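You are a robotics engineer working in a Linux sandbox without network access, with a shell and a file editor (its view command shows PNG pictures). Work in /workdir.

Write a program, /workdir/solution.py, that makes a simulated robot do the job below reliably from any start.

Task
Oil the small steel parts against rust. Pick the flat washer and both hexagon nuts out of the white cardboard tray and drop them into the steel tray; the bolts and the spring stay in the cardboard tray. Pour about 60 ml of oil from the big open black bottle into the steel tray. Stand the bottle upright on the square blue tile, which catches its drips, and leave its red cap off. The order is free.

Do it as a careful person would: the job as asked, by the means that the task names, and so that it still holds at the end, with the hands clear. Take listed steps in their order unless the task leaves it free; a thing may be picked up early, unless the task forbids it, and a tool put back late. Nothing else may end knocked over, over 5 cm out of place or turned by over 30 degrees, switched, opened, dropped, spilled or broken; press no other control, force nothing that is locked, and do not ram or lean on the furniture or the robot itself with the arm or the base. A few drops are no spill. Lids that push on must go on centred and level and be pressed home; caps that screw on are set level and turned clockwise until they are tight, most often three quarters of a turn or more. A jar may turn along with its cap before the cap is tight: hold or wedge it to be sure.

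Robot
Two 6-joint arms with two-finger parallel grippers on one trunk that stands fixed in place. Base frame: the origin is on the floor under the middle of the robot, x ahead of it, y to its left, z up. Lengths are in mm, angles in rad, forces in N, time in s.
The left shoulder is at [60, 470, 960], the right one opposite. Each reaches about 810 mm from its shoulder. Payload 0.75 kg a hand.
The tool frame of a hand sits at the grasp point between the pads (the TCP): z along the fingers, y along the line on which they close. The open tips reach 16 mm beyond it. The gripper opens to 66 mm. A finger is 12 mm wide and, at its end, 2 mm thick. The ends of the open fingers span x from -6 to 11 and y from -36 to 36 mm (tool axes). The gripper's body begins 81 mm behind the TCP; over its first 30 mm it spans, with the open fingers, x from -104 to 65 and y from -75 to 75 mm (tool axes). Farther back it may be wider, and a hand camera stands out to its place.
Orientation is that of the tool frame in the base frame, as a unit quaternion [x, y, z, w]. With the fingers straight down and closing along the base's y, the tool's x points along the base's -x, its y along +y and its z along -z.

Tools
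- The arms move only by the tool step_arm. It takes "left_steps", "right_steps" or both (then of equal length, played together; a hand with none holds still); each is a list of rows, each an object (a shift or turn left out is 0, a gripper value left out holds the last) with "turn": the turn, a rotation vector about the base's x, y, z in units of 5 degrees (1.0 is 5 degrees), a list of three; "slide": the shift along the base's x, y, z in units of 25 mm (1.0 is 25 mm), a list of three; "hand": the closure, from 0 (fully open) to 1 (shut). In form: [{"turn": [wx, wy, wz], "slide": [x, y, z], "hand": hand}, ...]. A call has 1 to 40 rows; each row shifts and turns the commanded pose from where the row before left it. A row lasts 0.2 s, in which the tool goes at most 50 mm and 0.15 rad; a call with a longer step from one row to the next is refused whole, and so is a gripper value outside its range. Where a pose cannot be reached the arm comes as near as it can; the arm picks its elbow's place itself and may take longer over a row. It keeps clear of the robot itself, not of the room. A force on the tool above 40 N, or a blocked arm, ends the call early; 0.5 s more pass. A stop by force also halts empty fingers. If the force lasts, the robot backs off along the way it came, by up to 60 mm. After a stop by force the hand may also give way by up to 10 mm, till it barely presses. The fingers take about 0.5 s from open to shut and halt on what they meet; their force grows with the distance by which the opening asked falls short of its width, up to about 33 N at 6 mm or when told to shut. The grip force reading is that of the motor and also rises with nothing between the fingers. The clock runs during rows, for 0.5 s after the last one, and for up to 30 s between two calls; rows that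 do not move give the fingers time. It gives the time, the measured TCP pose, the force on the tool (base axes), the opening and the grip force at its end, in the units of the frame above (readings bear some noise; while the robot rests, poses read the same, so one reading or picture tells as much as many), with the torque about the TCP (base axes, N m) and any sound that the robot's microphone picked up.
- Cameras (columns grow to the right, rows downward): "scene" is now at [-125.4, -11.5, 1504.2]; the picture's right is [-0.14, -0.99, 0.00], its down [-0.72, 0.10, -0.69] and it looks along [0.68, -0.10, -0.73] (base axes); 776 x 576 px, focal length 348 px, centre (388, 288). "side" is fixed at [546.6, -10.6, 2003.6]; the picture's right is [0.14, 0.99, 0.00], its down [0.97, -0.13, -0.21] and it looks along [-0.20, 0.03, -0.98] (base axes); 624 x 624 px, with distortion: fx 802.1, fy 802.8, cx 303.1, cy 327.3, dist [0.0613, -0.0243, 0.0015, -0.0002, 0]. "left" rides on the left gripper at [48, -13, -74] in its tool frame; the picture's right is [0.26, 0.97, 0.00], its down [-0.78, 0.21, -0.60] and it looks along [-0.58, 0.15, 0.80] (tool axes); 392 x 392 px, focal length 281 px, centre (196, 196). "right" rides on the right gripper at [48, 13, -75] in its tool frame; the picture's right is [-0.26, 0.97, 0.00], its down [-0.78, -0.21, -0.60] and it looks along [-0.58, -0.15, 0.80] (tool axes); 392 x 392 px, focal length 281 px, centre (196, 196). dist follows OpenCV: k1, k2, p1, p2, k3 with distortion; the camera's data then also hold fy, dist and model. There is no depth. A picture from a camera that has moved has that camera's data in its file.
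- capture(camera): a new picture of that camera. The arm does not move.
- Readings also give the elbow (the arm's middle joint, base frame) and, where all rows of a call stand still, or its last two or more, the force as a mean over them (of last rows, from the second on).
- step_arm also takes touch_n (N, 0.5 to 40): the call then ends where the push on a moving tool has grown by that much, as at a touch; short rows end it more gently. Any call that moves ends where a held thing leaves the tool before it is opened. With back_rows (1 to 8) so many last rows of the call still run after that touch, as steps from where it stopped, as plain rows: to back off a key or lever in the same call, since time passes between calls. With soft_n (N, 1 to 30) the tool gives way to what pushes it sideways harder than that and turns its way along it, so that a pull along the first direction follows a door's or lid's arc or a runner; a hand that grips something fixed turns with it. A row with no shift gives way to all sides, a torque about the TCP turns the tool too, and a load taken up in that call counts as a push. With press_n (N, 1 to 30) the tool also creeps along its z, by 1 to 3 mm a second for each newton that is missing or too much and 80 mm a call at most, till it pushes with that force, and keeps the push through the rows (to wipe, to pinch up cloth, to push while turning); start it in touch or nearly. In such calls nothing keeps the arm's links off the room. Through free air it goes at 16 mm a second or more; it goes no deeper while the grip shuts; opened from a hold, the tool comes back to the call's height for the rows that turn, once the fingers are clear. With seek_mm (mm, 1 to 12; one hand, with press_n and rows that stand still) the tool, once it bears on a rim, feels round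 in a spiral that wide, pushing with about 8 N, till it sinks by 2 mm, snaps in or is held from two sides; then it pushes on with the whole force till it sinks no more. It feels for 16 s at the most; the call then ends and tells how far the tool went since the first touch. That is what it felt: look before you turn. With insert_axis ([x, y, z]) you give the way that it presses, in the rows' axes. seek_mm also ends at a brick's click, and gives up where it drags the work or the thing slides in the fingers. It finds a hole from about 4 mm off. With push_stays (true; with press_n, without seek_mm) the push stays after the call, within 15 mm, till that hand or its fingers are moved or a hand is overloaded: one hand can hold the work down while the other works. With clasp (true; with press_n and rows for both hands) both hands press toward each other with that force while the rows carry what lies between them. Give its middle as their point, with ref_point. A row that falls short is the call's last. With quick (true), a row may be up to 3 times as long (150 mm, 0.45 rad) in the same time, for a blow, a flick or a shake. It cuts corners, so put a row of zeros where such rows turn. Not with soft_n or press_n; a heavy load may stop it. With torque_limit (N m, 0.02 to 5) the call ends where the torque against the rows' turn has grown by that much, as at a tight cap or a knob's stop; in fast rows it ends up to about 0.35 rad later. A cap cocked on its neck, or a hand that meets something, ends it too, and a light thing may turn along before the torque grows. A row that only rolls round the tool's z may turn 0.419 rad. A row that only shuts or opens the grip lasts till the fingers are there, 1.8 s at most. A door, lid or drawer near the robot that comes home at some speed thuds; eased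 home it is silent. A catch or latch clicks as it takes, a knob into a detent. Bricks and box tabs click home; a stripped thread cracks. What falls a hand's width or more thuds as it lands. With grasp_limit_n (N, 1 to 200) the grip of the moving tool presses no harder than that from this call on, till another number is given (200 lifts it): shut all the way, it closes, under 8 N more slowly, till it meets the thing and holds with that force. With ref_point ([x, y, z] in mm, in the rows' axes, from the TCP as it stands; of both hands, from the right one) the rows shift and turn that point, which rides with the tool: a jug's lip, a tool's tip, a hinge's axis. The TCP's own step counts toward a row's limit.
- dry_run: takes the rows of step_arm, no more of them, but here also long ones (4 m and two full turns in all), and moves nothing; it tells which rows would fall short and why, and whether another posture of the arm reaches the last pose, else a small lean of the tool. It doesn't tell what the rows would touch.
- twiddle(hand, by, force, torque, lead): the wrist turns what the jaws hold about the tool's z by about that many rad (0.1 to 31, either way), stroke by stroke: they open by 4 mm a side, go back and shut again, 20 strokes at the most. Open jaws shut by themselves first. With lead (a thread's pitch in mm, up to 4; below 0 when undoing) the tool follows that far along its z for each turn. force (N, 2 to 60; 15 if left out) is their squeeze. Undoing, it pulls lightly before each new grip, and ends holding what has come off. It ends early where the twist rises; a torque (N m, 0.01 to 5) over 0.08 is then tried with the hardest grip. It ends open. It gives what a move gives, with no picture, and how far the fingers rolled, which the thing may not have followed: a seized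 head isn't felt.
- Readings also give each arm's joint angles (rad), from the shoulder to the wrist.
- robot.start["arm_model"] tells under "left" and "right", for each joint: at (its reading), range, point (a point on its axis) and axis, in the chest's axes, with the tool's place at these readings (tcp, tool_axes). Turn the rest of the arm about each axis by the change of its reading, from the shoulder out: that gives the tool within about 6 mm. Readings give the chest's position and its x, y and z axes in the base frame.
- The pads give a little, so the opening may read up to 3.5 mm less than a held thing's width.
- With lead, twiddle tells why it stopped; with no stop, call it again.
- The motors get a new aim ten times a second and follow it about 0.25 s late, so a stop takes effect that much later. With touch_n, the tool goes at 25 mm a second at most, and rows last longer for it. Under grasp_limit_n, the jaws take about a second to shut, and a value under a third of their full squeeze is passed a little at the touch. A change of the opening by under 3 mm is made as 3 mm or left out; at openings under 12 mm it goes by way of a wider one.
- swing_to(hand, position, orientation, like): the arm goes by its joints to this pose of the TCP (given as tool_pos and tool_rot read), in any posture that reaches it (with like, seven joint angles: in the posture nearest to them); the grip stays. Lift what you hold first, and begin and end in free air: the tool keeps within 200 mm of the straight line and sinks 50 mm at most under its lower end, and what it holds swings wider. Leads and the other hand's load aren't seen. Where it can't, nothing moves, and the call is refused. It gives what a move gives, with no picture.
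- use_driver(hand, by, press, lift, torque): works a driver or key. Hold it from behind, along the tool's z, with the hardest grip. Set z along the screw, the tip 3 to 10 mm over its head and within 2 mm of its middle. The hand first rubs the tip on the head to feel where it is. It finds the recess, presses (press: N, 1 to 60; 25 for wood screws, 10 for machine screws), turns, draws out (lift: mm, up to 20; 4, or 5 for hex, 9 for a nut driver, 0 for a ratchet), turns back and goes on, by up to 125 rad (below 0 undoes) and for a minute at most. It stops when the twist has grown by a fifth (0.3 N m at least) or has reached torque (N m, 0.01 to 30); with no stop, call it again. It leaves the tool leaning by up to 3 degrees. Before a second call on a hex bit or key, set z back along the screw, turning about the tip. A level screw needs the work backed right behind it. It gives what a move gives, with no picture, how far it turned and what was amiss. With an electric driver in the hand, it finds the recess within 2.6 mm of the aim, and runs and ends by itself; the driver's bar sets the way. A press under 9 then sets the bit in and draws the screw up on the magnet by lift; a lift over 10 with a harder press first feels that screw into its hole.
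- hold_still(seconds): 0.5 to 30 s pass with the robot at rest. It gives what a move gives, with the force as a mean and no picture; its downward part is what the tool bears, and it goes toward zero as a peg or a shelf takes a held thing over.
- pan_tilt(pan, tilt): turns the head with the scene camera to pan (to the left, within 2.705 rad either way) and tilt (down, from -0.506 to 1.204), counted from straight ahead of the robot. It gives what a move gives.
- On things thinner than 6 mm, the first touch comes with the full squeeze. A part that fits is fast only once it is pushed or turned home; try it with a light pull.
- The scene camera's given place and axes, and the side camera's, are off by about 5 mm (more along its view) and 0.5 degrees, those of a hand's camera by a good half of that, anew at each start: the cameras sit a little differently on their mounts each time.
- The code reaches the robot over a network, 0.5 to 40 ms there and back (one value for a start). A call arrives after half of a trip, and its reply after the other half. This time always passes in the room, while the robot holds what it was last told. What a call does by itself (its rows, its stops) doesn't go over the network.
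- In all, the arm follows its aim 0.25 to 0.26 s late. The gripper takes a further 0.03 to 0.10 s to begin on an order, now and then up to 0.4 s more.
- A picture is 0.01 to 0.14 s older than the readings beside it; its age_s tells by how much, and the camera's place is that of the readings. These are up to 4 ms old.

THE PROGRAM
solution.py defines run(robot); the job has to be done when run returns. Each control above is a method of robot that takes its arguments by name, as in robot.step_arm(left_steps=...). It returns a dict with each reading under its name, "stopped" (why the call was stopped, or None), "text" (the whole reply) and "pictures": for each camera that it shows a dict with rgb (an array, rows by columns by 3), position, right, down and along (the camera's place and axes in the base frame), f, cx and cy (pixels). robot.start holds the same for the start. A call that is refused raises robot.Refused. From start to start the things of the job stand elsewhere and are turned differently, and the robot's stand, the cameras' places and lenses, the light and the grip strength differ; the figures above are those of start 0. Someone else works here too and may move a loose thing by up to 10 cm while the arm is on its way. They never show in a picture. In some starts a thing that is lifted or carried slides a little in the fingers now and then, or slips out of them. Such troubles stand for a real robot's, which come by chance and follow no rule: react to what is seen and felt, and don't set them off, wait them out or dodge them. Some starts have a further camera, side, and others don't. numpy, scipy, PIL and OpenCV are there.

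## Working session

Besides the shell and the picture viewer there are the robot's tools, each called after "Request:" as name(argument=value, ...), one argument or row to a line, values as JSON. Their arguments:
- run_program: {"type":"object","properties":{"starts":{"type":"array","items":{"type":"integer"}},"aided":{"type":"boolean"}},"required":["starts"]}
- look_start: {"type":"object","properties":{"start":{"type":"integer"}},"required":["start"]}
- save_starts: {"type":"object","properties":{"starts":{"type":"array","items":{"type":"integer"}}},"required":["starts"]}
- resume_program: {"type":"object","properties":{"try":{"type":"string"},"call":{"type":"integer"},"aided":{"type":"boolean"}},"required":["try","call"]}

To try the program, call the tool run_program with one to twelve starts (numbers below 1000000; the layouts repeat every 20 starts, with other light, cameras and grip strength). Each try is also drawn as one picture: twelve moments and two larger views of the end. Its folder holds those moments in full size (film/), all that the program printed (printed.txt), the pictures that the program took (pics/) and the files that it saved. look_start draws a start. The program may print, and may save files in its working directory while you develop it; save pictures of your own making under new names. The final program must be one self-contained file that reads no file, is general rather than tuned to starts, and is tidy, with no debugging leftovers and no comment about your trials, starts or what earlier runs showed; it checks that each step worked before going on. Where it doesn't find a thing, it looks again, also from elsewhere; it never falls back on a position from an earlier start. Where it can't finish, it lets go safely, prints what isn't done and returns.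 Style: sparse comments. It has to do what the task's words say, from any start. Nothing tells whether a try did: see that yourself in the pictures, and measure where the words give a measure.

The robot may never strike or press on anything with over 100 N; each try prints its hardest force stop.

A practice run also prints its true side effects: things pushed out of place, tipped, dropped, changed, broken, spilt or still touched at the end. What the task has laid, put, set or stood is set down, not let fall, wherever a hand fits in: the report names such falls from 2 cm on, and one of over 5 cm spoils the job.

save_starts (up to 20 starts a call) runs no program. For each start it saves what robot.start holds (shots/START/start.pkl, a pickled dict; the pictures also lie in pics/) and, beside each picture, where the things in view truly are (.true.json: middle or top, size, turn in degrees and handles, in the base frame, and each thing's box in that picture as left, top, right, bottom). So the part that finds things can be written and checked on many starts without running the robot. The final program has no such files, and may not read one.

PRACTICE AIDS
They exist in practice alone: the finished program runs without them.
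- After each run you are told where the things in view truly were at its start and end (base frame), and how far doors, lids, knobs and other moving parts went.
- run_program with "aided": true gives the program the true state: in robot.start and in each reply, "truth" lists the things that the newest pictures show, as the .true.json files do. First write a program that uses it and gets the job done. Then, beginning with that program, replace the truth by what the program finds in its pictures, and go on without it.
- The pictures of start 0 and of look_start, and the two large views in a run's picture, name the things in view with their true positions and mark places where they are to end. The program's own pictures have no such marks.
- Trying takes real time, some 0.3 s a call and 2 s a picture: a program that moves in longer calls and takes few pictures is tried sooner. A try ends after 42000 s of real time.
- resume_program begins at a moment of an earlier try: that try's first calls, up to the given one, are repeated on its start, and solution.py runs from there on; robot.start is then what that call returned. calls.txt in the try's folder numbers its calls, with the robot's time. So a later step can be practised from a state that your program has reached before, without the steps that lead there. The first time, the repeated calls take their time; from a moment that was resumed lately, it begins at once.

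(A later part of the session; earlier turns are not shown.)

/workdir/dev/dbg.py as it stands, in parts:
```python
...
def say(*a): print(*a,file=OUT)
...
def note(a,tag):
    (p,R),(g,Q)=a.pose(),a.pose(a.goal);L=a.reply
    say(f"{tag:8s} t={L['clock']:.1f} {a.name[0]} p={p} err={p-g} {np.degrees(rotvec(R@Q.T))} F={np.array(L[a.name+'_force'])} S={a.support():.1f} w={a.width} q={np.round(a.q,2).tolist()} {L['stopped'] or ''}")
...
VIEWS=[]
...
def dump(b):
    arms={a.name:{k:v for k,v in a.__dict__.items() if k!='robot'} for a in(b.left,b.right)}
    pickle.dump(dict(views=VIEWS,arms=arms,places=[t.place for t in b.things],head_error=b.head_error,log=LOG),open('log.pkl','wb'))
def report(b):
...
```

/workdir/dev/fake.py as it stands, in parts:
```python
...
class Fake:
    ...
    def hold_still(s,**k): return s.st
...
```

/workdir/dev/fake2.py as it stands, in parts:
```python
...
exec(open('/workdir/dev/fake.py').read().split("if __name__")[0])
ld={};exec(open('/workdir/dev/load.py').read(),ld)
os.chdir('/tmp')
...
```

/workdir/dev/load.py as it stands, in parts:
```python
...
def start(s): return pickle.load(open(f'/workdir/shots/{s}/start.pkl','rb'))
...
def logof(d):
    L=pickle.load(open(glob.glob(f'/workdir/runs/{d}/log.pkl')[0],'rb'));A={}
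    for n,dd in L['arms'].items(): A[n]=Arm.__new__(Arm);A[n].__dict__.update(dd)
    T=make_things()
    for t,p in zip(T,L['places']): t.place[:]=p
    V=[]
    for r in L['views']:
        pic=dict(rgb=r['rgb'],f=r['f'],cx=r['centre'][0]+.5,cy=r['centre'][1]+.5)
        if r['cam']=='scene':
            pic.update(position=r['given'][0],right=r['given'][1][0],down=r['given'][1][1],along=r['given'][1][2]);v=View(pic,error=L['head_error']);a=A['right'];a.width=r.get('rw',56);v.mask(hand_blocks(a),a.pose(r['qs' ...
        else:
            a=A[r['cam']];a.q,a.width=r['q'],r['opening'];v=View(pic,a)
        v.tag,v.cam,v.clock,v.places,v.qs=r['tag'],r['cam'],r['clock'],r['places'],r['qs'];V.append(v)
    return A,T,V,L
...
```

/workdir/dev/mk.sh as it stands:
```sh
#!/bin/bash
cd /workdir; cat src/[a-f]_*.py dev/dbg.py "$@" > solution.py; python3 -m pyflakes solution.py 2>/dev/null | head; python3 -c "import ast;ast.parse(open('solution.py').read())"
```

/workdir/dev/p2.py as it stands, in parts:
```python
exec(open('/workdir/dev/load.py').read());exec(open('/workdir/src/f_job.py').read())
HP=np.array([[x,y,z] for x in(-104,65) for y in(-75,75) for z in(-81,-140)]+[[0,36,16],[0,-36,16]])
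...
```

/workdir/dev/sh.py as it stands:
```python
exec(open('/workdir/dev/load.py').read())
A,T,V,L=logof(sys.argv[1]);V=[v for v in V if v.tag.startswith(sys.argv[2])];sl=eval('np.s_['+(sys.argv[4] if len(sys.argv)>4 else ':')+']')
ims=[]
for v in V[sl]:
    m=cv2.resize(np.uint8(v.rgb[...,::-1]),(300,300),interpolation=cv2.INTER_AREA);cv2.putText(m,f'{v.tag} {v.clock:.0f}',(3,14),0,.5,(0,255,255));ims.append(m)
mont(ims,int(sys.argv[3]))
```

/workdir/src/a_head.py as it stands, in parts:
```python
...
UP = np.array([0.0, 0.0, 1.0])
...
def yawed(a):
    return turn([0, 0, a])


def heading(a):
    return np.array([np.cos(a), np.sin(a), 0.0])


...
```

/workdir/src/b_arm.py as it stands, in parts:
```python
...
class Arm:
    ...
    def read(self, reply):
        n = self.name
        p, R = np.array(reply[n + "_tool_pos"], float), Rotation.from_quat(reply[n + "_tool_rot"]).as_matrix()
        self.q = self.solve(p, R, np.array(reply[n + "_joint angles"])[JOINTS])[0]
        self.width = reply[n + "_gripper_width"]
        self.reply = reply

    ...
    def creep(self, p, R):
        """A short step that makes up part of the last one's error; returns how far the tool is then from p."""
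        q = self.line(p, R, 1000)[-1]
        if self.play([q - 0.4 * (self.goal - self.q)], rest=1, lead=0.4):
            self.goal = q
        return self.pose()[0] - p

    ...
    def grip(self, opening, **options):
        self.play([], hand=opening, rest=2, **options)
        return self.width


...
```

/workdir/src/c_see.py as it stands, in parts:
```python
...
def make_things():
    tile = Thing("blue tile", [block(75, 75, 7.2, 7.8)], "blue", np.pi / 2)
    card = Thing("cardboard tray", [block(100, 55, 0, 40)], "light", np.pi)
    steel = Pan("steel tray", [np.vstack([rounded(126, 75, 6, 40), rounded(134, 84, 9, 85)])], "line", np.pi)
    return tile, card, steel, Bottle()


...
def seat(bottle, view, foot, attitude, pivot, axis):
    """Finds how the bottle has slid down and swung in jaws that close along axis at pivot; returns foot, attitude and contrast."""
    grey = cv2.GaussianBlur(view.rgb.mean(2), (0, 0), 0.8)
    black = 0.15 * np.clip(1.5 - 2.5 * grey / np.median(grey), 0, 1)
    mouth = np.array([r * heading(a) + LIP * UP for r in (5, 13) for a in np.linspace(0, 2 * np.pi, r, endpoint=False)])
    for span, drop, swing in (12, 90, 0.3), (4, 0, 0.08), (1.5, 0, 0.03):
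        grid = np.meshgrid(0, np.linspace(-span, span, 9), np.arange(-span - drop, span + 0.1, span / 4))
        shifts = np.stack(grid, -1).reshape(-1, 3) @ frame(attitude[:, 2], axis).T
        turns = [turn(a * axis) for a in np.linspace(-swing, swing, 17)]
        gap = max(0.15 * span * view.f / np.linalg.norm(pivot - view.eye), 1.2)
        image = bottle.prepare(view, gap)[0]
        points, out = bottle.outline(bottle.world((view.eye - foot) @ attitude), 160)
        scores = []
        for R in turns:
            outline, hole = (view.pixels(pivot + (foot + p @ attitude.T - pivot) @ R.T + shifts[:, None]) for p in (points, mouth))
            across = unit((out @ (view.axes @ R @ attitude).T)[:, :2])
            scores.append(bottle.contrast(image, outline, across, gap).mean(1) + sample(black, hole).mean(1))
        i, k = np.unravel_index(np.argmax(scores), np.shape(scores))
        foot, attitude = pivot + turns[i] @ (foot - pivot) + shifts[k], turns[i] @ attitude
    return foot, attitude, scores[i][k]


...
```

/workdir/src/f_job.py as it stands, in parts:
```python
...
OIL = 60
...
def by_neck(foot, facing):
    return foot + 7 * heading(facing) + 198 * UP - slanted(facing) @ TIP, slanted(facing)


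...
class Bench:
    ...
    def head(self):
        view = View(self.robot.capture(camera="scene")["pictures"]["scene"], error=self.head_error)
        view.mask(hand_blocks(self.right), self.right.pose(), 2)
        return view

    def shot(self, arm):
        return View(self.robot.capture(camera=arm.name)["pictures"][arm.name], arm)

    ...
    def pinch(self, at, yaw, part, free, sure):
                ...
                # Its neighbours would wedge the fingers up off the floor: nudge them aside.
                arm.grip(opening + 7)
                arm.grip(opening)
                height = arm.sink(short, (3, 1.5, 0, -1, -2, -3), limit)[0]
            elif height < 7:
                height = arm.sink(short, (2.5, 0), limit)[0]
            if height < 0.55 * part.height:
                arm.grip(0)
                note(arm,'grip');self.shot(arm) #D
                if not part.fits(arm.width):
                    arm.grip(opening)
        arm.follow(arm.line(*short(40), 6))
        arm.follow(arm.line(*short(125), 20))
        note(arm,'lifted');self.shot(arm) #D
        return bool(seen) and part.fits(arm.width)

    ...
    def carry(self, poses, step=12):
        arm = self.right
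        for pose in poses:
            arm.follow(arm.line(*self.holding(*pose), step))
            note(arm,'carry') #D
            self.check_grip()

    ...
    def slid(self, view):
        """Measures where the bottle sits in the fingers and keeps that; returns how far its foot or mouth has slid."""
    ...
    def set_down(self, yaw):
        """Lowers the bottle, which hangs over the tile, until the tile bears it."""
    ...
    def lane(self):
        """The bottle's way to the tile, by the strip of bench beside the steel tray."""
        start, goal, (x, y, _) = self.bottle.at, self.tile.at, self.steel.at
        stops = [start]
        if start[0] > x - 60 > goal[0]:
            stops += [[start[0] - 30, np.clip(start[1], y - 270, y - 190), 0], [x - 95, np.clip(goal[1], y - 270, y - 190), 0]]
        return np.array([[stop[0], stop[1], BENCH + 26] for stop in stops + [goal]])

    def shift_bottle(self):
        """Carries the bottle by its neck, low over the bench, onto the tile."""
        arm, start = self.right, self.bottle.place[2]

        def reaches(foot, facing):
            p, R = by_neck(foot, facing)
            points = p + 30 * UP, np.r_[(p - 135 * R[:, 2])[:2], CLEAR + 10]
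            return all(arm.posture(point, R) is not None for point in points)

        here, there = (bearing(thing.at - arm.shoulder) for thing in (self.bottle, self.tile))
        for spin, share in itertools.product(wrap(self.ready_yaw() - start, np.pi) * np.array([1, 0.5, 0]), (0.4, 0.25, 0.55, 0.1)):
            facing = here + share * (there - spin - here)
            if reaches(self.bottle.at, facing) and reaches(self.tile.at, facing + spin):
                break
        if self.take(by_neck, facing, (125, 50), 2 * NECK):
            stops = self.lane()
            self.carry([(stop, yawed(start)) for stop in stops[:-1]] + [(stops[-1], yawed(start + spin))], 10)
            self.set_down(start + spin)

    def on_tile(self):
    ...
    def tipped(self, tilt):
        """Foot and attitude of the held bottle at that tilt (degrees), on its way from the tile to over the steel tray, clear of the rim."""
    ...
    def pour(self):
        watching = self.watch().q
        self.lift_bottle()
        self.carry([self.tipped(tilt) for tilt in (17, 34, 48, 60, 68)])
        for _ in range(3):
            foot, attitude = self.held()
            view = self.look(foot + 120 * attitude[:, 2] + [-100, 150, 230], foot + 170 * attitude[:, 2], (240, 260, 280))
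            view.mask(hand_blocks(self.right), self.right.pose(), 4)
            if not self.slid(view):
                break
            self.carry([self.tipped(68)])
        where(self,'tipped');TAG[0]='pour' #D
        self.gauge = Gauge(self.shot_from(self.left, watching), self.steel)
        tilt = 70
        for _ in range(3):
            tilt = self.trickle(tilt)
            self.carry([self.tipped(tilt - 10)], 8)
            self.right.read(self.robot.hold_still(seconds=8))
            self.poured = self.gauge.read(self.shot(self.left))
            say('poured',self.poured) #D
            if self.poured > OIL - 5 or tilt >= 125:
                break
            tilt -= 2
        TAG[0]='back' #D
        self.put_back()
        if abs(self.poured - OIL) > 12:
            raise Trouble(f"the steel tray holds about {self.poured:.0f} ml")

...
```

```bash
cd /workdir && for s in 12 1; do grep "^tilt\|^poured\|^after" runs/020_start$s/out.txt | awk '$5>0.05||NF==2' | awk '{printf "%s/%s ",($3==""?$1:$3),($5==""?$2:$5)}'; echo; grep "slid\|TRUE centre" runs/020_start$s/out.txt | cut -c1-110; done; grep -n "^carry\|^grip\|STOP\|^d-\?[0-9.]* .* r " runs/018_start19/out.txt | cut -c1-150 | sed -n 8,24p
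```

```text
92.31/0.3 92.45/0.9 92.69/2.3 93.02/3.8 93.28/6.4 93.32/8.7 93.26/10.8 93.26/13.5 93.34/15.6 93.34/17.9 93.34/20.1 93.34/21.7 93.34/23.6 93.34/25.1 93.35/26.5 93.45/27.3 93.7/28.5 93.84/30.2 93.99/32.2 94.34/33.9 94.24/35.9 93.99/37.1 94.15/38.2 94.36/39.7 94.69/41.0 94.99/43.3 94.76/46.0 94.49/47.9 94.49/49.5 94.16/50.8 94.08/52.1 93.78/52.9 93.91/53.7 93.91/54.5 94.35/55.3 94.26/56.0 94.26/56.5 94.26/57.2 94.26/58.0 94.26/58.6 94.26/58.9 94.33/59.6 poured/77.744965 after/77.777214 after/77.811424 after/77.867874 
slid 14.4 [  6.5   5.9 -11.4] [ 0.6 -0.7  0. ] 0.267
  TRUE centre: from old [ 2.1  5.4 -9. ] from new [-3.   0.8  2.4] tilt 1
slid 1.4 [-0.5 -0.4  1.3] [-0.1  0.1  0. ] 0.251
  TRUE centre: from old [-4.8  1.   2.8] from new [-4.5  1.2  1.5] tilt 0
slid 4.9 [ 3.   0.  -1.7] [0.  0.4 0. ] 0.31
  TRUE centre: from old [-1.9  2.2  0.2] from new [-5.8  2.2  1.9] tilt 0
slid 3.8 [-0.3 -0.  -3.3] [-0.   0.6 -0. ] 0.229
  TRUE centre: from old [-2.  -0.2 -6.8] from new [-2.8 -0.2 -3.5] tilt 68
slid 4.2 [ 4. -0. -1.] [-0.  -0.9  0. ] 0.299
  TRUE centre: from old [-3.1  1.3 -0.4] from new [-5.3  1.3  0.7] tilt 1
slid 3.4 [ 3.3  0.  -1. ] [-0.  -0.9 -0. ] 0.288
  TRUE centre: from old [-2.8  0.5 -0.7] from new [-4.3  0.5  0.5] tilt 1
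92.09/0.9 92.29/2.2 92.47/3.4 92.47/5.9 92.46/7.6 92.62/9.5 92.79/11.2 92.79/13.4 92.62/15.4 92.62/17.4 92.77/19.3 92.77/20.9 92.77/22.7 92.92/24.2 93.16/25.9 93.34/27.9 93.33/29.6 93.51/30.8 93.57/32.8 93.64/34.7 93.55/36.4 93.74/38.2 93.75/39.3 93.93/40.9 94.15/42.7 94.08/44.4 93.6/46.5 93.77/47.3 94.03/48.9 93.93/50.2 93.76/51.3 93.74/52.4 93.74/53.7 93.74/54.4 93.58/55.3 93.58/56.2 93.58/56.7 93.58/57.1 93.69/57.6 94.0/58.1 94.0/58.8 94.0/59.8 poured/78.04851 after/78.18365 after/77.981674 after/78.002266 
slid 6.6 [-1.4 -1.1 -1.9] [ 0.7 -1.  -0. ] 0.197
  TRUE centre: from old [-4.6 -4.1 -0.4] from new [-1.2 -1.5  1.5] tilt 1
slid 2.0 [ 2.  -0.   0.3] [ 0.  -0.6  0. ] 0.283
  TRUE centre: from old [-1.1 -0.8  0.5] from new [-2.  -0.8  0.2] tilt 1
slid 2.1 [ 2.  -0.   0.6] [0. 0. 0.] 0.236
  TRUE centre: from old [-0.7 -0.3 -0.6] from new [-2.7 -0.3 -1.2] tilt 68
slid 2.1 [2.  0.  0.6] [-0.  -0.6 -0. ] 0.262
  TRUE centre: from old [-1.1 -1.  -0.4] from new [-2.  -1.  -0.9] tilt 1
slid 2.1 [ 2.1 -0.   0.2] [-0.  -0.4  0. ] 0.243
  TRUE centre: from old [-0.5 -0.9 -1. ] from new [-1.7 -0.9 -1.2] tilt 1
144:d10      t=478.8 r p=[ 513.9 -171.3 1122.2] err=[-0.2  1.  -4.3] [-0.6  0.3  0. ] F=[-13.1  -9.4  -4.9] S=-10.8 w=65.9 q=[0.71, 0.14, 1.44, -0.57,
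145:d4       t=479.8 r p=[ 520.2 -169.5 1121.9] err=[ 1.4  2.  -1. ] [-0. -0.  0.] F=[-7.5 -4.4 -0.8] S=-4.4 w=65.9 q=[0.7, 0.16, 1.42, -0.57, 0.83, 0
146:d0       t=480.7 r p=[ 522.5 -169.8 1121.3] err=[0.5 1.1 0.8] [ 0.2 -0.3 -0. ] F=[-6.9 -4.7 -0.1] S=-3.5 w=65.9 q=[0.7, 0.16, 1.42, -0.57, 0.82, 0
147:grip     t=482.0 r p=[ 524.7 -171.4 1123.9] err=[ 2.7 -0.5  3.4] [ 0.4 -0.6 -0.3] F=[-2.7 -3.8  0.7] S=-0.7 w=32.8 q=[0.69, 0.16, 1.42, -0.57, 0.8
148:carry    t=483.2 r p=[ 523.9 -170.5 1143.4] err=[-0.6 -0.1 -6.5] [-0.6  0.9 -0.3] F=[-10.6 -11.7  -9. ] S=-12.1 w=33.1 q=[0.7, 0.18, 1.33, -0.53, 
149:carry    t=484.3 r p=[ 496.2 -170.6 1146.4] err=[ 1.7 -0.2 -3.4] [-0.7  0.4 -0. ] F=[16.  12.8  1.5] S=7.8 w=31.7 q=[0.75, 0.1, 1.42, -0.58, 0.92,
150:carry    t=487.0 r p=[ 385.1 -188.3 1152.4] err=[-1.8 -2.4  2.6] [ 1.3 -0.6 -0. ] F=[ 9.8 11.   2.5] S=7.6 w=31.3 q=[0.96, -0.2, 1.76, -0.74, 1.0,
151:carry    t=493.8 r p=[ 319.2 -202.2 1154.9] err=[ 0.8 -1.7  5. ] [-0.2 -1.8  0.6] F=[-10.3  -1.8 -11. ] S=-12.9 w=30.6 q=[0.41, -0.34, 1.87, 0.86,
152:carry    t=494.5 r p=[ 319.4 -199.8 1155.1] err=[1.  0.8 5.2] [ 1.  -0.6 -0.3] F=[ 8.7  0.3 13.6] S=15.3 w=30.6 q=[0.42, -0.34, 1.88, 0.88, 1.12, 
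154:d13      t=496.5 r p=[ 313.6 -199.1 1154.7] err=[-0.5  0.6  9.8] [ 1.5 -0.6 -0.6] F=[ 9.   0.5 20.6] S=22.4 w=30.2 q=[0.43, -0.36, 1.91, 0.88, 1.1
155:d13      t=497.4 r p=[ 312.1 -198.5 1154.3] err=[-2.   1.2  9.4] [ 1.5 -0.6 -0.2] F=[ 7.3  1.7 22.3] S=24.2 w=30.2 q=[0.43, -0.36, 1.91, 0.89, 1.1
156:d13      t=498.8 r p=[ 312.  -199.8 1152.2] err=[-2.1 -0.1  7.3] [ 0.8 -0.8  0.1] F=[ 0.6  1.6 19.7] S=21.2 w=29.2 q=[0.43, -0.36, 1.91, 0.88, 1.1
```

```bash
cd /workdir && ls -la runs/*/log.pkl | awk '{print $5,$9}' | tail -22; sed -n 153,175p runs/018_start19/out.txt | cut -c1-140; df -h . | tail -1
```

```text
5 runs/007_start2/log.pkl
26680969 runs/008_start2/log.pkl
5425003 runs/009_start2/log.pkl
8696789 runs/011_start0/log.pkl
8696802 runs/011_start3/log.pkl
11423411 runs/011_start4/log.pkl
8696793 runs/011_start8/log.pkl
29007440 runs/012_start0/log.pkl
7311971 runs/012_start3/log.pkl
31734007 runs/015_start1/log.pkl
24348321 runs/015_start3/log.pkl
24348328 runs/015_start5/log.pkl
24348306 runs/015_start6/log.pkl
11842276 runs/016_start3/log.pkl
26311271 runs/017_start0/log.pkl
29917107 runs/017_start14/log.pkl
29917120 runs/017_start3/log.pkl
29917112 runs/017_start7/log.pkl
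23468190 runs/018_start0/log.pkl
13774460 runs/018_start16/log.pkl
37389808 runs/018_start9/log.pkl
33740545 runs/020_start4/log.pkl
moved? blue tile 0.319 0.319 [-4.3  0.8] 1.0 [-4.6  1. ]
d13      t=496.5 r p=[ 313.6 -199.1 1154.7] err=[-0.5  0.6  9.8] [ 1.5 -0.6 -0.6] F=[ 9.   0.5 20.6] S=22.4 w=30.2 q=[0.43, -0.36, 1.91, 0.8
d13      t=497.4 r p=[ 312.1 -198.5 1154.3] err=[-2.   1.2  9.4] [ 1.5 -0.6 -0.2] F=[ 7.3  1.7 22.3] S=24.2 w=30.2 q=[0.43, -0.36, 1.91, 0.8
d13      t=498.8 r p=[ 312.  -199.8 1152.2] err=[-2.1 -0.1  7.3] [ 0.8 -0.8  0.1] F=[ 0.6  1.6 19.7] S=21.2 w=29.2 q=[0.43, -0.36, 1.91, 0.8
TROUBLE it could not be brought there
/dev/vda        252G  2.3G   79G   3% /
```

```bash
cd /workdir && python3 - <<'E'
s=open('src/f_job.py').read()
def rep(a,b):
    global s
    assert s.count(a)==1,(s.count(a),a)
    s=s.replace(a,b)
rep("foot + 7 * heading(facing) + 198 * UP","foot + 10 * heading(facing) + 201 * UP")
rep("""                note(arm,'grip');self.shot(arm) #D
                if -5 < arm.width - width < 7:
""","""                for up in 2, 4:
                    if grasp is by_neck and arm.width > width + 0.7:
                        # The fingertips are on the flare under the neck, off which they would snap.
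                        note(arm,'flare') #D
                        arm.grip(46)
                        arm.creep(*grasp(bottle.at + up * UP, facing))
                        arm.grip(0)
                note(arm,'grip');self.shot(arm) #D
                if -5 < arm.width - width < 7:
""")
rep("BENCH + 26]","BENCH + 38]")
rep("""            self.carry([(stop, yawed(start)) for stop in stops[:-1]] + [(stops[-1], yawed(start + spin))], 10)
            self.set_down(start + spin)
""","""            for stop, yaw in zip(stops, [start] * (len(stops) - 1) + [start + spin]):
                self.carry([(stop, yawed(yaw))], 10)
                self.slid(self.head())
            self.set_down(start + spin)
""")
rep("""            self.right.read(self.robot.hold_still(seconds=8))
""","""            for _ in range(3): say('back',self.gauge.read(self.shot(self.left)));self.robot.hold_still(seconds=.7) #D
            self.right.read(self.robot.hold_still(seconds=8))
""")
rep("if self.poured > OIL - 5 or tilt >= 125:","if self.poured > OIL - 5 or tilt >= 125:")
open('src/f_job.py','w').write(s)
s=open('src/c_see.py').read()
rep("(12, 90, 0.3), (4, 0, 0.08), (1.5, 0, 0.03)","(12, 90, 0.5), (4, 0, 0.09), (1.5, 0, 0.03)")
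rep("np.linspace(-swing, swing, 17)","np.linspace(-swing, swing, 25)")
open('src/c_see.py','w').write(s)
s=open('dev/dbg.py').read()
rep("""    pickle.dump(dict(views=VIEWS,""","""    R=[v.pop('rgb') for v in VIEWS]
    for k in range(0,len(R),25): pickle.dump(R[k:k+25],open(f'rgb_{k//25:02d}.pkl','wb'))
    pickle.dump(dict(views=VIEWS,""")
open('dev/dbg.py','w').write(s)
s=open('dev/load.py').read()
rep("""    T=make_things()
    for t,p in zip(T,L""","""    R=[x for f in sorted(glob.glob(f'/workdir/runs/{d}/rgb_*.pkl')) for x in pickle.load(open(f,'rb'))]
    for r,x in zip(L['views'],R): r['rgb']=x
    T=make_things()
    for t,p in zip(T,L""")
open('dev/load.py','w').write(s)
E
echo "TARGET,PARTS=34,True" > /tmp/cfg.py; dev/mk.sh dev/e11.py /tmp/cfg.py; timeout 550 python3 dev/fake2.py 4,19 | cut -c1-100| tail -5; rm -f rgb_*.pkl
```

```text
4 348 calls 424 min elbow 1.02 min q6 0.33 [(0.74, 'l', 'park', 'survey', 'run')]
TROUBLE the steel tray holds about 0 ml
TROUBLE the steel tray holds about 0 ml
19 348 calls 429 min elbow 1.16 min q6 0.36 [(0.73, 'l', 'shot_from', 'look', 'pic'), (0.79, 'l', 's
TROUBLE the steel tray holds about 0 ml
```

Request:
run_program(
  starts=[4,7,16,19],
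  aided=true,
)

```text
start 4: the program ran to its end; ended at 561 s after 412 calls; force stops 0; side effects: spilled 120 ml or g; something was spilt; picture: runs/021_start4/film.png
truly, at the start (base frame, mm): M10 washer middle [320.0, 179.0, 915.0], turned -83.0 degrees; steel parts tray middle [490.0, 130.0, 973.0], turned 180.0 degrees; M10 nut middle [297.0, 101.0, 918.0], turned -85.0 degrees; M10 nut middle [313.0, 209.0, 918.0], turned -86.0 degrees; motor oil bottle middle [537.0, -149.0, 1021.0], turned -31.0 degrees; wall tile middle [327.0, -161.0, 914.0], turned 4.0 degrees; front catch of the bit case middle [367.0, 388.0, 1166.0], turned to -0.0 degrees (shut 0.0, open 80.0); M8 x 40 bolt middle [295.0, 139.0, 921.0], turned -80.0 degrees; 30 mm spring middle [319.0, 143.0, 921.0], turned -88.0 degrees; M8 x 40 bolt middle [287.0, 193.0, 921.0], turned -80.0 degrees; cardboard parts tray middle [330.0, 130.0, 930.0], turned -84.0 degrees; M6 x 20 bolt middle [299.0, 70.0, 920.0], turned -81.0 degrees; planter trough middle [548.0, -420.0, 985.0], turned -90.0 degrees; M8 x 30 bolt middle [453.0, 179.0, 962.0], turned 177.0 degrees; bit case lid middle [450.0, 359.0, 1033.0], turned to -0.0 degrees (shut 0.0, open 88.0); 42 mm ball bearing middle [497.0, 163.0, 961.0], turned 177.0 degrees
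truly, at the end (base frame, mm): M10 washer middle [436.0, 112.0, 955.0], turned -83.0 degrees; steel parts tray middle [487.0, 130.0, 972.0], turned 180.0 degrees; M10 nut middle [404.0, 98.0, 958.0], turned -90.0 degrees; M10 nut middle [405.0, 131.0, 958.0], turned -96.0 degrees; motor oil bottle middle [323.0, -159.0, 1029.0], turned 34.0 degrees; wall tile middle [327.0, -161.0, 914.0], turned 4.0 degrees; front catch of the bit case middle [367.0, 388.0, 1166.0], turned to -0.0 degrees (shut 0.0, open 80.0); bit case lid middle [450.0, 359.0, 1033.0], turned to -0.0 degrees (shut 0.0, open 88.0); M8 x 30 bolt middle [450.0, 179.0, 961.0], turned 177.0 degrees; rear catch of the bit case middle [533.0, 388.0, 1166.0], turned to -0.0 degrees (shut 0.0, open 80.0); 42 mm ball bearing middle [494.0, 163.0, 960.0], turned 177.0 degrees; lid middle [400.0, 310.0, 921.0], turned -180.0 degrees; bit case middle [450.0, 424.0, 1052.0], turned -90.0 degrees; M8 x 40 bolt middle [289.0, 188.0, 921.0], turned -79.0 degrees; 30 mm spring middle [324.0, 131.0, 921.0], turned -93.0 degrees; cardboard parts tray middle [333.0, 125.0, 930.0], turned -83.0 degrees
truly, parts that move: front catch of the bit case turns from 0 (shut) to 80 (open) degrees: -0 at the start, -0 to -0 on the way, -0 at the end; bit case lid turns from 0 (shut) to 88 (open) degrees: -0 at the start, -0 to -0 on the way, -0 at the end; rear catch of the bit case turns from 0 (shut) to 80 (open) degrees: -0 at the start, -0 to -0 on the way, -0 at the end; far bench drawer slides from 0 (shut) to 416 (open) mm: 0 at the start, 0 to 0 on the way, 0 at the end; stickered bench drawer slides from 0 (shut) to 416 (open) mm: 0 at the start, 0 to 0 on the way, 0 at the end
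TROUBLE the steel tray holds about 51 ml

start 7: the program ran to its end; ended at 571 s after 413 calls; force stops 0; side effects: spilled 122 ml or g; something was spilt; picture: runs/021_start7/film.png
truly, at the start (base frame, mm): M10 washer middle [320.0, 129.0, 915.0], turned -83.0 degrees; steel parts tray middle [490.0, 80.0, 973.0], turned 180.0 degrees; M10 nut middle [297.0, 51.0, 918.0], turned -85.0 degrees; M10 nut middle [313.0, 159.0, 918.0], turned -86.0 degrees; motor oil bottle middle [550.0, -181.0, 1021.0], turned -67.0 degrees; wall tile middle [325.0, -144.0, 914.0], turned 73.0 degrees; front catch of the bit case middle [367.0, 338.0, 1166.0], turned to -0.0 degrees (shut 0.0, open 80.0); bit case middle [450.0, 374.0, 1052.0], turned -90.0 degrees; oil filter middle [350.0, 590.0, 945.0], turned -180.0 degrees; bit case lid middle [450.0, 309.0, 1033.0], turned to -0.0 degrees (shut 0.0, open 88.0); rear catch of the bit case middle [533.0, 338.0, 1166.0], turned to -0.0 degrees (shut 0.0, open 80.0); planter trough middle [548.0, -470.0, 985.0], turned -90.0 degrees; threadlock bottle middle [350.0, 700.0, 945.0], turned -180.0 degrees; lid middle [400.0, 260.0, 921.0], turned -180.0 degrees; brake pad middle [470.0, 647.0, 915.0], turned -180.0 degrees; M8 x 40 bolt middle [287.0, 143.0, 921.0], turned -80.0 degrees
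truly, at the end (base frame, mm): M10 washer middle [442.0, 63.0, 955.0], turned -76.0 degrees; steel parts tray middle [487.0, 80.0, 972.0], turned 180.0 degrees; M10 nut middle [403.0, 46.0, 958.0], turned -92.0 degrees; M10 nut middle [411.0, 88.0, 958.0], turned -86.0 degrees; motor oil bottle middle [322.0, -140.0, 1029.0], turned -143.0 degrees; wall tile middle [325.0, -144.0, 914.0], turned 73.0 degrees; front catch of the bit case middle [367.0, 338.0, 1166.0], turned to -0.0 degrees (shut 0.0, open 80.0); bit case lid middle [450.0, 309.0, 1033.0], turned to -0.0 degrees (shut 0.0, open 88.0); bit case middle [450.0, 374.0, 1052.0], turned -90.0 degrees; rear catch of the bit case middle [533.0, 338.0, 1166.0], turned to -0.0 degrees (shut 0.0, open 80.0); M8 x 40 bolt middle [288.0, 141.0, 921.0], turned -79.0 degrees; lid middle [400.0, 260.0, 921.0], turned -180.0 degrees; planter trough middle [548.0, -470.0, 985.0], turned -90.0 degrees; M8 x 40 bolt middle [296.0, 89.0, 921.0], turned -78.0 degrees; 30 mm spring middle [324.0, 85.0, 921.0], turned -95.0 degrees; M8 x 30 bolt middle [451.0, 130.0, 961.0], turned 177.0 degrees
truly, parts that move: front catch of the bit case turns from 0 (shut) to 80 (open) degrees: -0 at the start, -0 to -0 on the way, -0 at the end; bit case lid turns from 0 (shut) to 88 (open) degrees: -0 at the start, -0 to -0 on the way, -0 at the end; rear catch of the bit case turns from 0 (shut) to 80 (open) degrees: -0 at the start, -0 to -0 on the way, -0 at the end; far bench drawer slides from 0 (shut) to 416 (open) mm: 0 at the start, 0 to 0 on the way, 0 at the end; stickered bench drawer slides from 0 (shut) to 416 (open) mm: 0 at the start, 0 to 0 on the way, 0 at the end

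start 16: the program ran to its end; ended at 339 s after 195 calls; force stops 0; side effects: g mm spring was pushed out of place; picture: runs/021_start16/film.png
truly, at the start (base frame, mm): M10 washer middle [320.0, 129.0, 915.0], turned -83.0 degrees; steel parts tray middle [490.0, 80.0, 973.0], turned 180.0 degrees; M10 nut middle [297.0, 51.0, 918.0], turned -85.0 degrees; M10 nut middle [313.0, 159.0, 918.0], turned -86.0 degrees; motor oil bottle middle [529.0, -217.0, 1021.0], turned -5.0 degrees; wall tile middle [324.0, -226.0, 914.0], turned -104.0 degrees; front catch of the bit case middle [367.0, 338.0, 1166.0], turned to -0.0 degrees (shut 0.0, open 80.0); bit case middle [450.0, 374.0, 1052.0], turned -90.0 degrees; bit case lid middle [450.0, 309.0, 1033.0], turned to -0.0 degrees (shut 0.0, open 88.0); oil filter middle [350.0, 590.0, 945.0], turned -180.0 degrees; rear catch of the bit case middle [533.0, 338.0, 1166.0], turned to -0.0 degrees (shut 0.0, open 80.0); planter trough middle [548.0, -470.0, 985.0], turned -90.0 degrees; threadlock bottle middle [350.0, 700.0, 945.0], turned -180.0 degrees; lid middle [400.0, 260.0, 921.0], turned -180.0 degrees; brake pad middle [470.0, 647.0, 915.0], turned -180.0 degrees; M8 x 40 bolt middle [287.0, 143.0, 921.0], turned -80.0 degrees
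truly, at the end (base frame, mm): M10 washer middle [411.0, 51.0, 963.0], turned -110.0 degrees; steel parts tray middle [487.0, 79.0, 972.0], turned -180.0 degrees; M10 nut middle [407.0, 82.0, 958.0], turned -88.0 degrees; M10 nut middle [410.0, 53.0, 958.0], turned -83.0 degrees; motor oil bottle middle [529.0, -217.0, 1021.0], turned -5.0 degrees; wall tile middle [324.0, -226.0, 914.0], turned -104.0 degrees; front catch of the bit case middle [367.0, 338.0, 1166.0], turned to -0.0 degrees (shut 0.0, open 80.0); M8 x 30 bolt middle [450.0, 129.0, 961.0], turned 177.0 degrees; M8 x 40 bolt middle [289.0, 135.0, 921.0], turned -79.0 degrees; M8 x 40 bolt middle [298.0, 83.0, 921.0], turned -80.0 degrees; cardboard parts tray middle [334.0, 73.0, 930.0], turned -83.0 degrees; 30 mm spring middle [352.0, 52.0, 921.0], turned -175.0 degrees; M6 x 20 bolt middle [302.0, 14.0, 920.0], turned -80.0 degrees; 42 mm ball bearing middle [494.0, 112.0, 960.0], turned 177.0 degrees; bit case lid middle [450.0, 309.0, 1033.0], turned to -0.0 degrees (shut 0.0, open 88.0); lid middle [400.0, 260.0, 921.0], turned -180.0 degrees
truly, parts that move: front catch of the bit case turns from 0 (shut) to 80 (open) degrees: -0 at the start, -0 to -0 on the way, -0 at the end; bit case lid turns from 0 (shut) to 88 (open) degrees: -0 at the start, -0 to -0 on the way, -0 at the end; rear catch of the bit case turns from 0 (shut) to 80 (open) degrees: -0 at the start, -0 to -0 on the way, -0 at the end; far bench drawer slides from 0 (shut) to 416 (open) mm: 0 at the start, 0 to 0 on the way, 0 at the end; stickered bench drawer slides from 0 (shut) to 416 (open) mm: 0 at the start, 0 to 0 on the way, 0 at the end
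TROUBLE not all three show in the steel tray

start 19: the program ran to its end; ended at 564 s after 410 calls; force stops 0; side effects: spilled 168 ml or g; something was spilt; picture: runs/021_start19/film.png
truly, at the start (base frame, mm): M10 washer middle [320.0, 129.0, 915.0], turned -83.0 degrees; steel parts tray middle [490.0, 80.0, 973.0], turned 180.0 degrees; M10 nut middle [297.0, 51.0, 918.0], turned -85.0 degrees; M10 nut middle [313.0, 159.0, 918.0], turned -86.0 degrees; motor oil bottle middle [523.0, -176.0, 1021.0], turned -38.0 degrees; wall tile middle [318.0, -203.0, 914.0], turned -23.0 degrees; front catch of the bit case middle [367.0, 338.0, 1166.0], turned to -0.0 degrees (shut 0.0, open 80.0); bit case middle [450.0, 374.0, 1052.0], turned -90.0 degrees; oil filter middle [350.0, 590.0, 945.0], turned -180.0 degrees; bit case lid middle [450.0, 309.0, 1033.0], turned to -0.0 degrees (shut 0.0, open 88.0); rear catch of the bit case middle [533.0, 338.0, 1166.0], turned to -0.0 degrees (shut 0.0, open 80.0); planter trough middle [548.0, -470.0, 985.0], turned -90.0 degrees; threadlock bottle middle [350.0, 700.0, 945.0], turned -180.0 degrees; lid middle [400.0, 260.0, 921.0], turned -180.0 degrees; brake pad middle [470.0, 647.0, 915.0], turned -180.0 degrees; M8 x 40 bolt middle [287.0, 143.0, 921.0], turned -80.0 degrees
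truly, at the end (base frame, mm): M10 washer middle [439.0, 62.0, 955.0], turned -76.0 degrees; steel parts tray middle [486.0, 79.0, 972.0], turned 180.0 degrees; M10 nut middle [403.0, 47.0, 958.0], turned -91.0 degrees; M10 nut middle [409.0, 86.0, 958.0], turned -84.0 degrees; motor oil bottle middle [314.0, -201.0, 1029.0], turned 32.0 degrees; wall tile middle [318.0, -203.0, 914.0], turned -23.0 degrees; front catch of the bit case middle [367.0, 338.0, 1166.0], turned to -0.0 degrees (shut 0.0, open 80.0); bit case lid middle [450.0, 309.0, 1033.0], turned to -0.0 degrees (shut 0.0, open 88.0); M8 x 30 bolt middle [450.0, 129.0, 961.0], turned 177.0 degrees; 42 mm ball bearing middle [494.0, 112.0, 960.0], turned 177.0 degrees; rear catch of the bit case middle [533.0, 338.0, 1166.0], turned to -0.0 degrees (shut 0.0, open 80.0); lid middle [400.0, 260.0, 921.0], turned -180.0 degrees; bit case middle [450.0, 374.0, 1052.0], turned -90.0 degrees; cardboard parts tray middle [330.0, 76.0, 930.0], turned -83.0 degrees; M8 x 40 bolt middle [287.0, 138.0, 921.0], turned -79.0 degrees; 30 mm spring middle [317.0, 80.0, 921.0], turned -100.0 degrees
truly, parts that move: front catch of the bit case turns from 0 (shut) to 80 (open) degrees: -0 at the start, -0 to -0 on the way, -0 at the end; bit case lid turns from 0 (shut) to 88 (open) degrees: -0 at the start, -0 to -0 on the way, -0 at the end; rear catch of the bit case turns from 0 (shut) to 80 (open) degrees: -0 at the start, -0 to -0 on the way, -0 at the end; far bench drawer slides from 0 (shut) to 416 (open) mm: 0 at the start, 0 to 0 on the way, 0 at the end; stickered bench drawer slides from 0 (shut) to 416 (open) mm: 0 at the start, 0 to 0 on the way, 0 at the end
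TROUBLE the steel tray holds about 50 ml
```

```bash
cd /workdir; grep -v "^d[0-9]\{2\} " runs/021_start16/out.txt | cut -c1-150 | sed -n 5,110p
```

```text
TRUE start bottle-tile [205.   9. 107.] yaw 175.0 tilt 0 | est [206.3   9.5] 174.3
[(np.float32(0.81), 'nut', array([316. , 159.9, 914. ])), (np.float32(0.81), 'nut', array([299.9,  51.6, 914. ])), (np.float32(0.83), 'washer', array(
pinch nut [316.  159.9 914. ] 0.72 70.0 [  5.9  16.3 -98.5] 21.6
hover    t=106.3 l p=[310.4 144.9 963.8] err=[ 0.   0.5 -3.2] [-0.   0.4  0.1] F=[ 1.3 -4.   6.2] S=9.0 w=21.6 q=[1.01, 0.28, 1.54, -0.18, 1.43, -0.88
seen [array([ 1.2, -1.4,  0. ])]
d8       t=112.3 l p=[312.8 147.2 939. ] err=[-0.4 -0.4 -0.4] [ 0.4  0.  -0.2] F=[ 3.2 -7.1  5.6] S=13.0 w=21.6 q=[1.01, 0.3, 1.6, -0.2, 1.36, -0.88] 
d5       t=113.2 l p=[313.5 147.3 936.5] err=[ 0.2 -0.8  0.1] [-0.1  0.1  0. ] F=[ 3.8 -7.7  5.7] S=13.9 w=21.6 q=[1.0, 0.3, 1.6, -0.19, 1.34, -0.88] 
d2.5     t=114.1 l p=[314.2 147.8 934.9] err=[ 0.7 -0.7  1. ] [-0.1  0.1  0. ] F=[  7.7 -10.6  10.4] S=23.5 w=21.3 q=[1.0, 0.3, 1.61, -0.19, 1.34, -0.
grip     t=115.5 l p=[314.5 148.5 934.3] err=[1.  0.1 0.4] [-0.1 -0.1  0. ] F=[  8.5 -12.4   9.5] S=25.3 w=17.4 q=[1.0, 0.3, 1.61, -0.19, 1.33, -0.88]
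lifted   t=119.0 l p=[ 308.1  129.6 1052.2] err=[ 1.8  1.1 -2.4] [ 0.5 -0.3 -0.3] F=[-8.9 16.9 -8.3] S=-19.6 w=17.4 q=[1.04, 0.29, 1.23, -0.2, 1.74, -
drop     t=122.7 l p=[409.8  53.5 990.5] err=[1.3 1.6 0.8] [ 0.2 -0.4  0.3] F=[ 2.3 -4.7  6.1] S=8.2 w=17.4 q=[0.9, 0.46, 1.19, -0.06, 1.2, -1.08] 
[(np.float32(0.81), 'nut', array([299.8,  52.1, 914. ])), (np.float32(0.83), 'washer', array([322.3, 129.4, 914. ]))]
pinch nut [299.8  52.1 914. ] 0.47 -175.0 [ -8.7  -0.8 -99.6] 21.2
hover    t=141.9 l p=[310.6  52.4 968.5] err=[ 0.7 -0.6  1.1] [ 0.1 -0.6 -0.3] F=[ 2.9 -3.2  7.2] S=9.4 w=21.3 q=[1.03, 0.5, 1.16, 0.02, 1.51, 1.11] 
seen [array([-0.5, -0.1,  0. ])]
d8       t=147.9 l p=[306.9  52.6 937.5] err=[-0.1 -0.2 -2. ] [-0.1  0.1  0.2] F=[ 3.7 -5.2  7.6] S=12.1 w=21.3 q=[1.03, 0.51, 1.25, 0.03, 1.42, 1.11]
d5       t=148.9 l p=[307.1  52.4 936.5] err=[ 0.4 -0.2 -0. ] [-0.1  0.2  0.2] F=[ 1.2 -1.8  5.7] S=6.6 w=21.3 q=[1.03, 0.51, 1.25, 0.04, 1.41, 1.11] 
d2.5     t=149.8 l p=[306.2  52.1 933.6] err=[-0.3 -0.5 -0.4] [0.  0.3 0.1] F=[-4.1  7.1  2. ] S=-4.5 w=21.3 q=[1.03, 0.52, 1.25, 0.04, 1.41, 1.11] 
d0       t=150.7 l p=[306.   52.2 931.3] err=[-0.2 -0.4 -0.2] [0.1 0.4 0. ] F=[ 1.  -0.5  5.7] S=5.4 w=21.3 q=[1.03, 0.52, 1.26, 0.04, 1.41, 1.11] 
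grip     t=152.3 l p=[306.2  51.8 930.1] err=[-0.1 -0.8 -1.4] [ 0.1  0.4 -0.3] F=[ 6.6 -8.7  8. ] S=16.9 w=17.7 q=[1.03, 0.52, 1.26, 0.04, 1.4, 1.1] 
lifted   t=155.8 l p=[ 317.2   52.9 1056.6] err=[ 0.  -0.7  0.6] [-0.3  0.5  0.2] F=[-14.4  21.6 -11.8] S=-22.6 w=17.7 q=[1.01, 0.55, 0.79, 0.04, 1.84
drop     t=159.3 l p=[413.8  91.5 990.5] err=[0.5 1.  0.6] [-0.6  0.3  0.5] F=[ 1.8 -3.8  5.8] S=7.5 w=17.7 q=[0.84, 0.37, 1.33, -0.03, 1.14, 0.98] 
[(np.float32(0.85), 'washer', array([322.3, 129.4, 914. ]))]
pinch washer [322.3 129.4 914. ] 0.89 -145.0 [ 28.   19.6 -94. ] 35.0
hover    t=176.0 l p=[316.  122.8 969.2] err=[ 2.4 -0.5  3.4] [-0.1 -0.3 -0. ] F=[ 1.1 -2.3  7.5] S=8.7 w=27.6 q=[1.12, 0.3, 1.52, -0.4, 1.37, 1.81] 
seen [array([-1.5,  0.3,  0. ])]
d8       t=182.7 l p=[319.2 128.5 939.2] err=[-0.6 -0.6 -0.3] [-0.1  0.   0.3] F=[ 1.7 -4.6  7.1] S=10.9 w=27.6 q=[1.11, 0.32, 1.6, -0.41, 1.28, 1.83]
d5       t=183.6 l p=[320.8 129.7 937.8] err=[ 0.1 -0.1  1.1] [-0.  -0.2  0.2] F=[ 0.1 -3.5  6. ] S=8.4 w=27.6 q=[1.1, 0.32, 1.6, -0.41, 1.28, 1.83] 
d3       t=187.2 l p=[320.8 130.2 934.5] err=[-0.4  0.1 -0.3] [ 0.1  0.1 -0. ] F=[ 1.8 -5.5  4.9] S=10.0 w=34.5 q=[1.1, 0.32, 1.61, -0.41, 1.27, 1.83]
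d1.5     t=188.2 l p=[321.6 130.2 933.4] err=[-0.1 -0.2  0.1] [-0.2 -0.  -0.1] F=[ 0.4 -3.7  6.3] S=8.9 w=34.5 q=[1.1, 0.32, 1.61, -0.41, 1.26, 1.83] 
d0       t=189.1 l p=[321.6 130.7 932.3] err=[-0.4  0.   0.4] [-0.2 -0.  -0. ] F=[-1.3  1.9  5.5] S=3.9 w=34.5 q=[1.1, 0.32, 1.62, -0.41, 1.26, 1.83] 
d-1      t=190.0 l p=[321.6 130.7 932.3] err=[-0.7 -0.2  1.3] [-0.2 -0.  -0. ] F=[-0.2 -2.2  8.9] S=10.0 w=34.5 q=[1.1, 0.32, 1.62, -0.41, 1.26, 1.83]
d-2      t=191.0 l p=[321.9 130.6 932.2] err=[-0.8 -0.5  2.1] [-0.2 -0.  -0. ] F=[-2.8  0.8  9.6] S=6.5 w=34.8 q=[1.1, 0.32, 1.62, -0.41, 1.26, 1.83] 
d-2      t=191.9 l p=[322.  130.5 932.2] err=[-0.7 -0.6  2.1] [-0.3 -0.1 -0.1] F=[-2.9 -0.1 12.7] S=9.9 w=34.8 q=[1.1, 0.32, 1.62, -0.41, 1.26, 1.83] 
d-2      t=192.8 l p=[322.2 130.4 932.1] err=[-0.5 -0.7  2. ] [-0.3 -0.1 -0.1] F=[-0.8 -4.6 15.5] S=18.0 w=35.1 q=[1.1, 0.32, 1.62, -0.41, 1.25, 1.83]
grip     t=194.2 l p=[322.4 130.5 932.1] err=[-0.3 -0.5  2. ] [-0.1 -0.1 -0.4] F=[-4.6  4.4  9.6] S=3.7 w=25.8 q=[1.1, 0.32, 1.62, -0.41, 1.26, 1.82] 
lifted   t=197.7 l p=[ 286.5  107.4 1050.3] err=[-0.6  1.2  0.9] [0.  0.1 0.4] F=[-6.5 18.  -7.9] S=-19.0 w=25.8 q=[1.19, 0.27, 1.28, -0.39, 1.65, 1.7
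drop     t=199.6 l p=[ 347.5   90.7 1046.6] err=[0. 0. 0.] [0. 0. 0.] F=[-0.2 -0.1 -0.7] S=0.2 w=0.0 q=[1.05, 0.34, 1.19, -0.3, 1.51, 1.62] stopped in
[(np.float32(0.86), 'washer', array([315.3, 133.7, 914. ]))]
pinch washer [315.3 133.7 914. ] 0.33 180.0 [   0.    0. -100.] 35.0
hover    t=213.2 l p=[318.3 134.7 968. ] err=[-0.6  1.   2. ] [ 0.1 -0.4  0.2] F=[ 2.5 -2.5  7.2] S=9.4 w=27.9 q=[0.94, 0.25, 1.56, -0.05, 1.33, 0.95]
seen [array([0., 0., 0.])]
d8       t=218.9 l p=[319.6 135.1 937.5] err=[ 0.7  1.4 -0.5] [0.2 0.  0.2] F=[ 2.6 -2.1  6.6] S=8.8 w=27.9 q=[0.94, 0.28, 1.61, -0.05, 1.25, 0.94] 
d5       t=219.8 l p=[318.9 134.4 934.5] err=[ 0.1  0.7 -0.5] [0.1 0.2 0.4] F=[ 0.7 -1.8  5.1] S=6.2 w=27.9 q=[0.94, 0.29, 1.62, -0.04, 1.24, 0.95] 
d3       t=223.4 l p=[318.5 133.9 931.7] err=[-0.4  0.2 -1.3] [-0.   0.2  0.2] F=[-2.7  4.8 -0.2] S=-5.3 w=35.1 q=[0.94, 0.29, 1.62, -0.04, 1.23, 0.94
d1.5     t=224.4 l p=[318.5 133.9 931.3] err=[-0.4  0.2 -0.2] [-0.   0.1 -0. ] F=[-3.8  6.   0.8] S=-7.6 w=35.1 q=[0.94, 0.29, 1.63, -0.04, 1.22, 0.94
d0       t=225.3 l p=[319.2 132.6 931.4] err=[ 0.3 -1.1  1.4] [-0.2 -0.3 -0. ] F=[ 2.  -1.4  6. ] S=7.3 w=35.1 q=[0.94, 0.29, 1.63, -0.05, 1.22, 0.94]
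d-1      t=226.3 l p=[319.1 132.8 930.4] err=[ 0.3 -0.9  1.4] [-0.2 -0.3  0. ] F=[0.5 1.5 5.2] S=4.3 w=35.1 q=[0.94, 0.29, 1.63, -0.05, 1.22, 0.94] 
d-2      t=227.2 l p=[319.2 132.7 930.3] err=[ 0.4 -1.   2.3] [-0.2 -0.3  0. ] F=[ 1.7 -1.4 10. ] S=10.6 w=35.1 q=[0.94, 0.29, 1.63, -0.05, 1.21, 0.94
d-2      t=228.1 l p=[319.2 132.7 930.3] err=[ 0.4 -1.   2.3] [-0.2 -0.3  0. ] F=[ 5.1 -4.6 13.5] S=18.7 w=35.1 q=[0.94, 0.29, 1.63, -0.05, 1.21, 0.94
grip     t=229.4 l p=[319.5 133.  930.2] err=[ 0.6 -0.7  2.2] [-0.1 -0.4  0. ] F=[ 7.3 -6.5 16.3] S=24.2 w=26.4 q=[0.94, 0.29, 1.63, -0.05, 1.22, 0.95
lifted   t=232.9 l p=[ 319.9  134.  1052.5] err=[ 1.   0.3 -2.5] [ 0.5 -0.3  0.5] F=[-8.4 12.5 -8.5] S=-17.0 w=26.4 q=[0.94, 0.23, 1.3, -0.06, 1.61, 0
drop     t=236.6 l p=[414.   58.1 985.2] err=[ 0.5  2.8 -4.7] [ 0.4 -0.4  0.3] F=[ 4.7 -6.1  6.2] S=10.0 w=26.4 q=[0.89, 0.47, 1.19, -0.06, 1.19, 0.93
[]
in steel ['nut', 'washer'] [array([14., 34., 44.]), array([-107.,   66.,   44.]), array([19., 34., 44.])]
moved? cardboard tray 0.404 0.406 [ 4.1 -7.6] 1.0 [ 4.5 -7.3]
moved? steel tray 0.149 0.149 [-4.3 -0.6] 0.8 [-4.4 -0.7]
[]
in steel ['nut', 'washer'] [array([14., 34., 44.]), array([-107.,   66.,   44.]), array([19., 34., 44.])]
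moved? cardboard tray 0.406 0.406 [0. 0.] -0.3 [0.1 0.2]
moved? steel tray 0.148 0.147 [0.  0.6] 0.5 [-0.1  0.4]
[]
in steel ['nut', 'washer'] [array([14., 34., 44.]), array([-107.,   66.,   44.]), array([19., 34., 44.])]
moved? cardboard tray 0.406 0.406 [0. 0.] 0.0 [0.1 0.2]
moved? steel tray 0.147 0.146 [0. 0.] 0.0 [-0.1 -0.2]
[]
in steel ['nut', 'washer'] [array([14., 34., 44.]), array([-107.,   66.,   44.]), array([19., 34., 44.])]
moved? cardboard tray 0.406 0.406 [0. 0.] 0.0 [0.1 0.2]
moved? steel tray 0.148 0.148 [0. 0.] 0.0 [-0.1 -0.2]
TROUBLE not all three show in the steel tray
```

```bash
cd /workdir && python3 dev/sh.py 021_start16 parts 6 2:38
```

```text
(no output)
```

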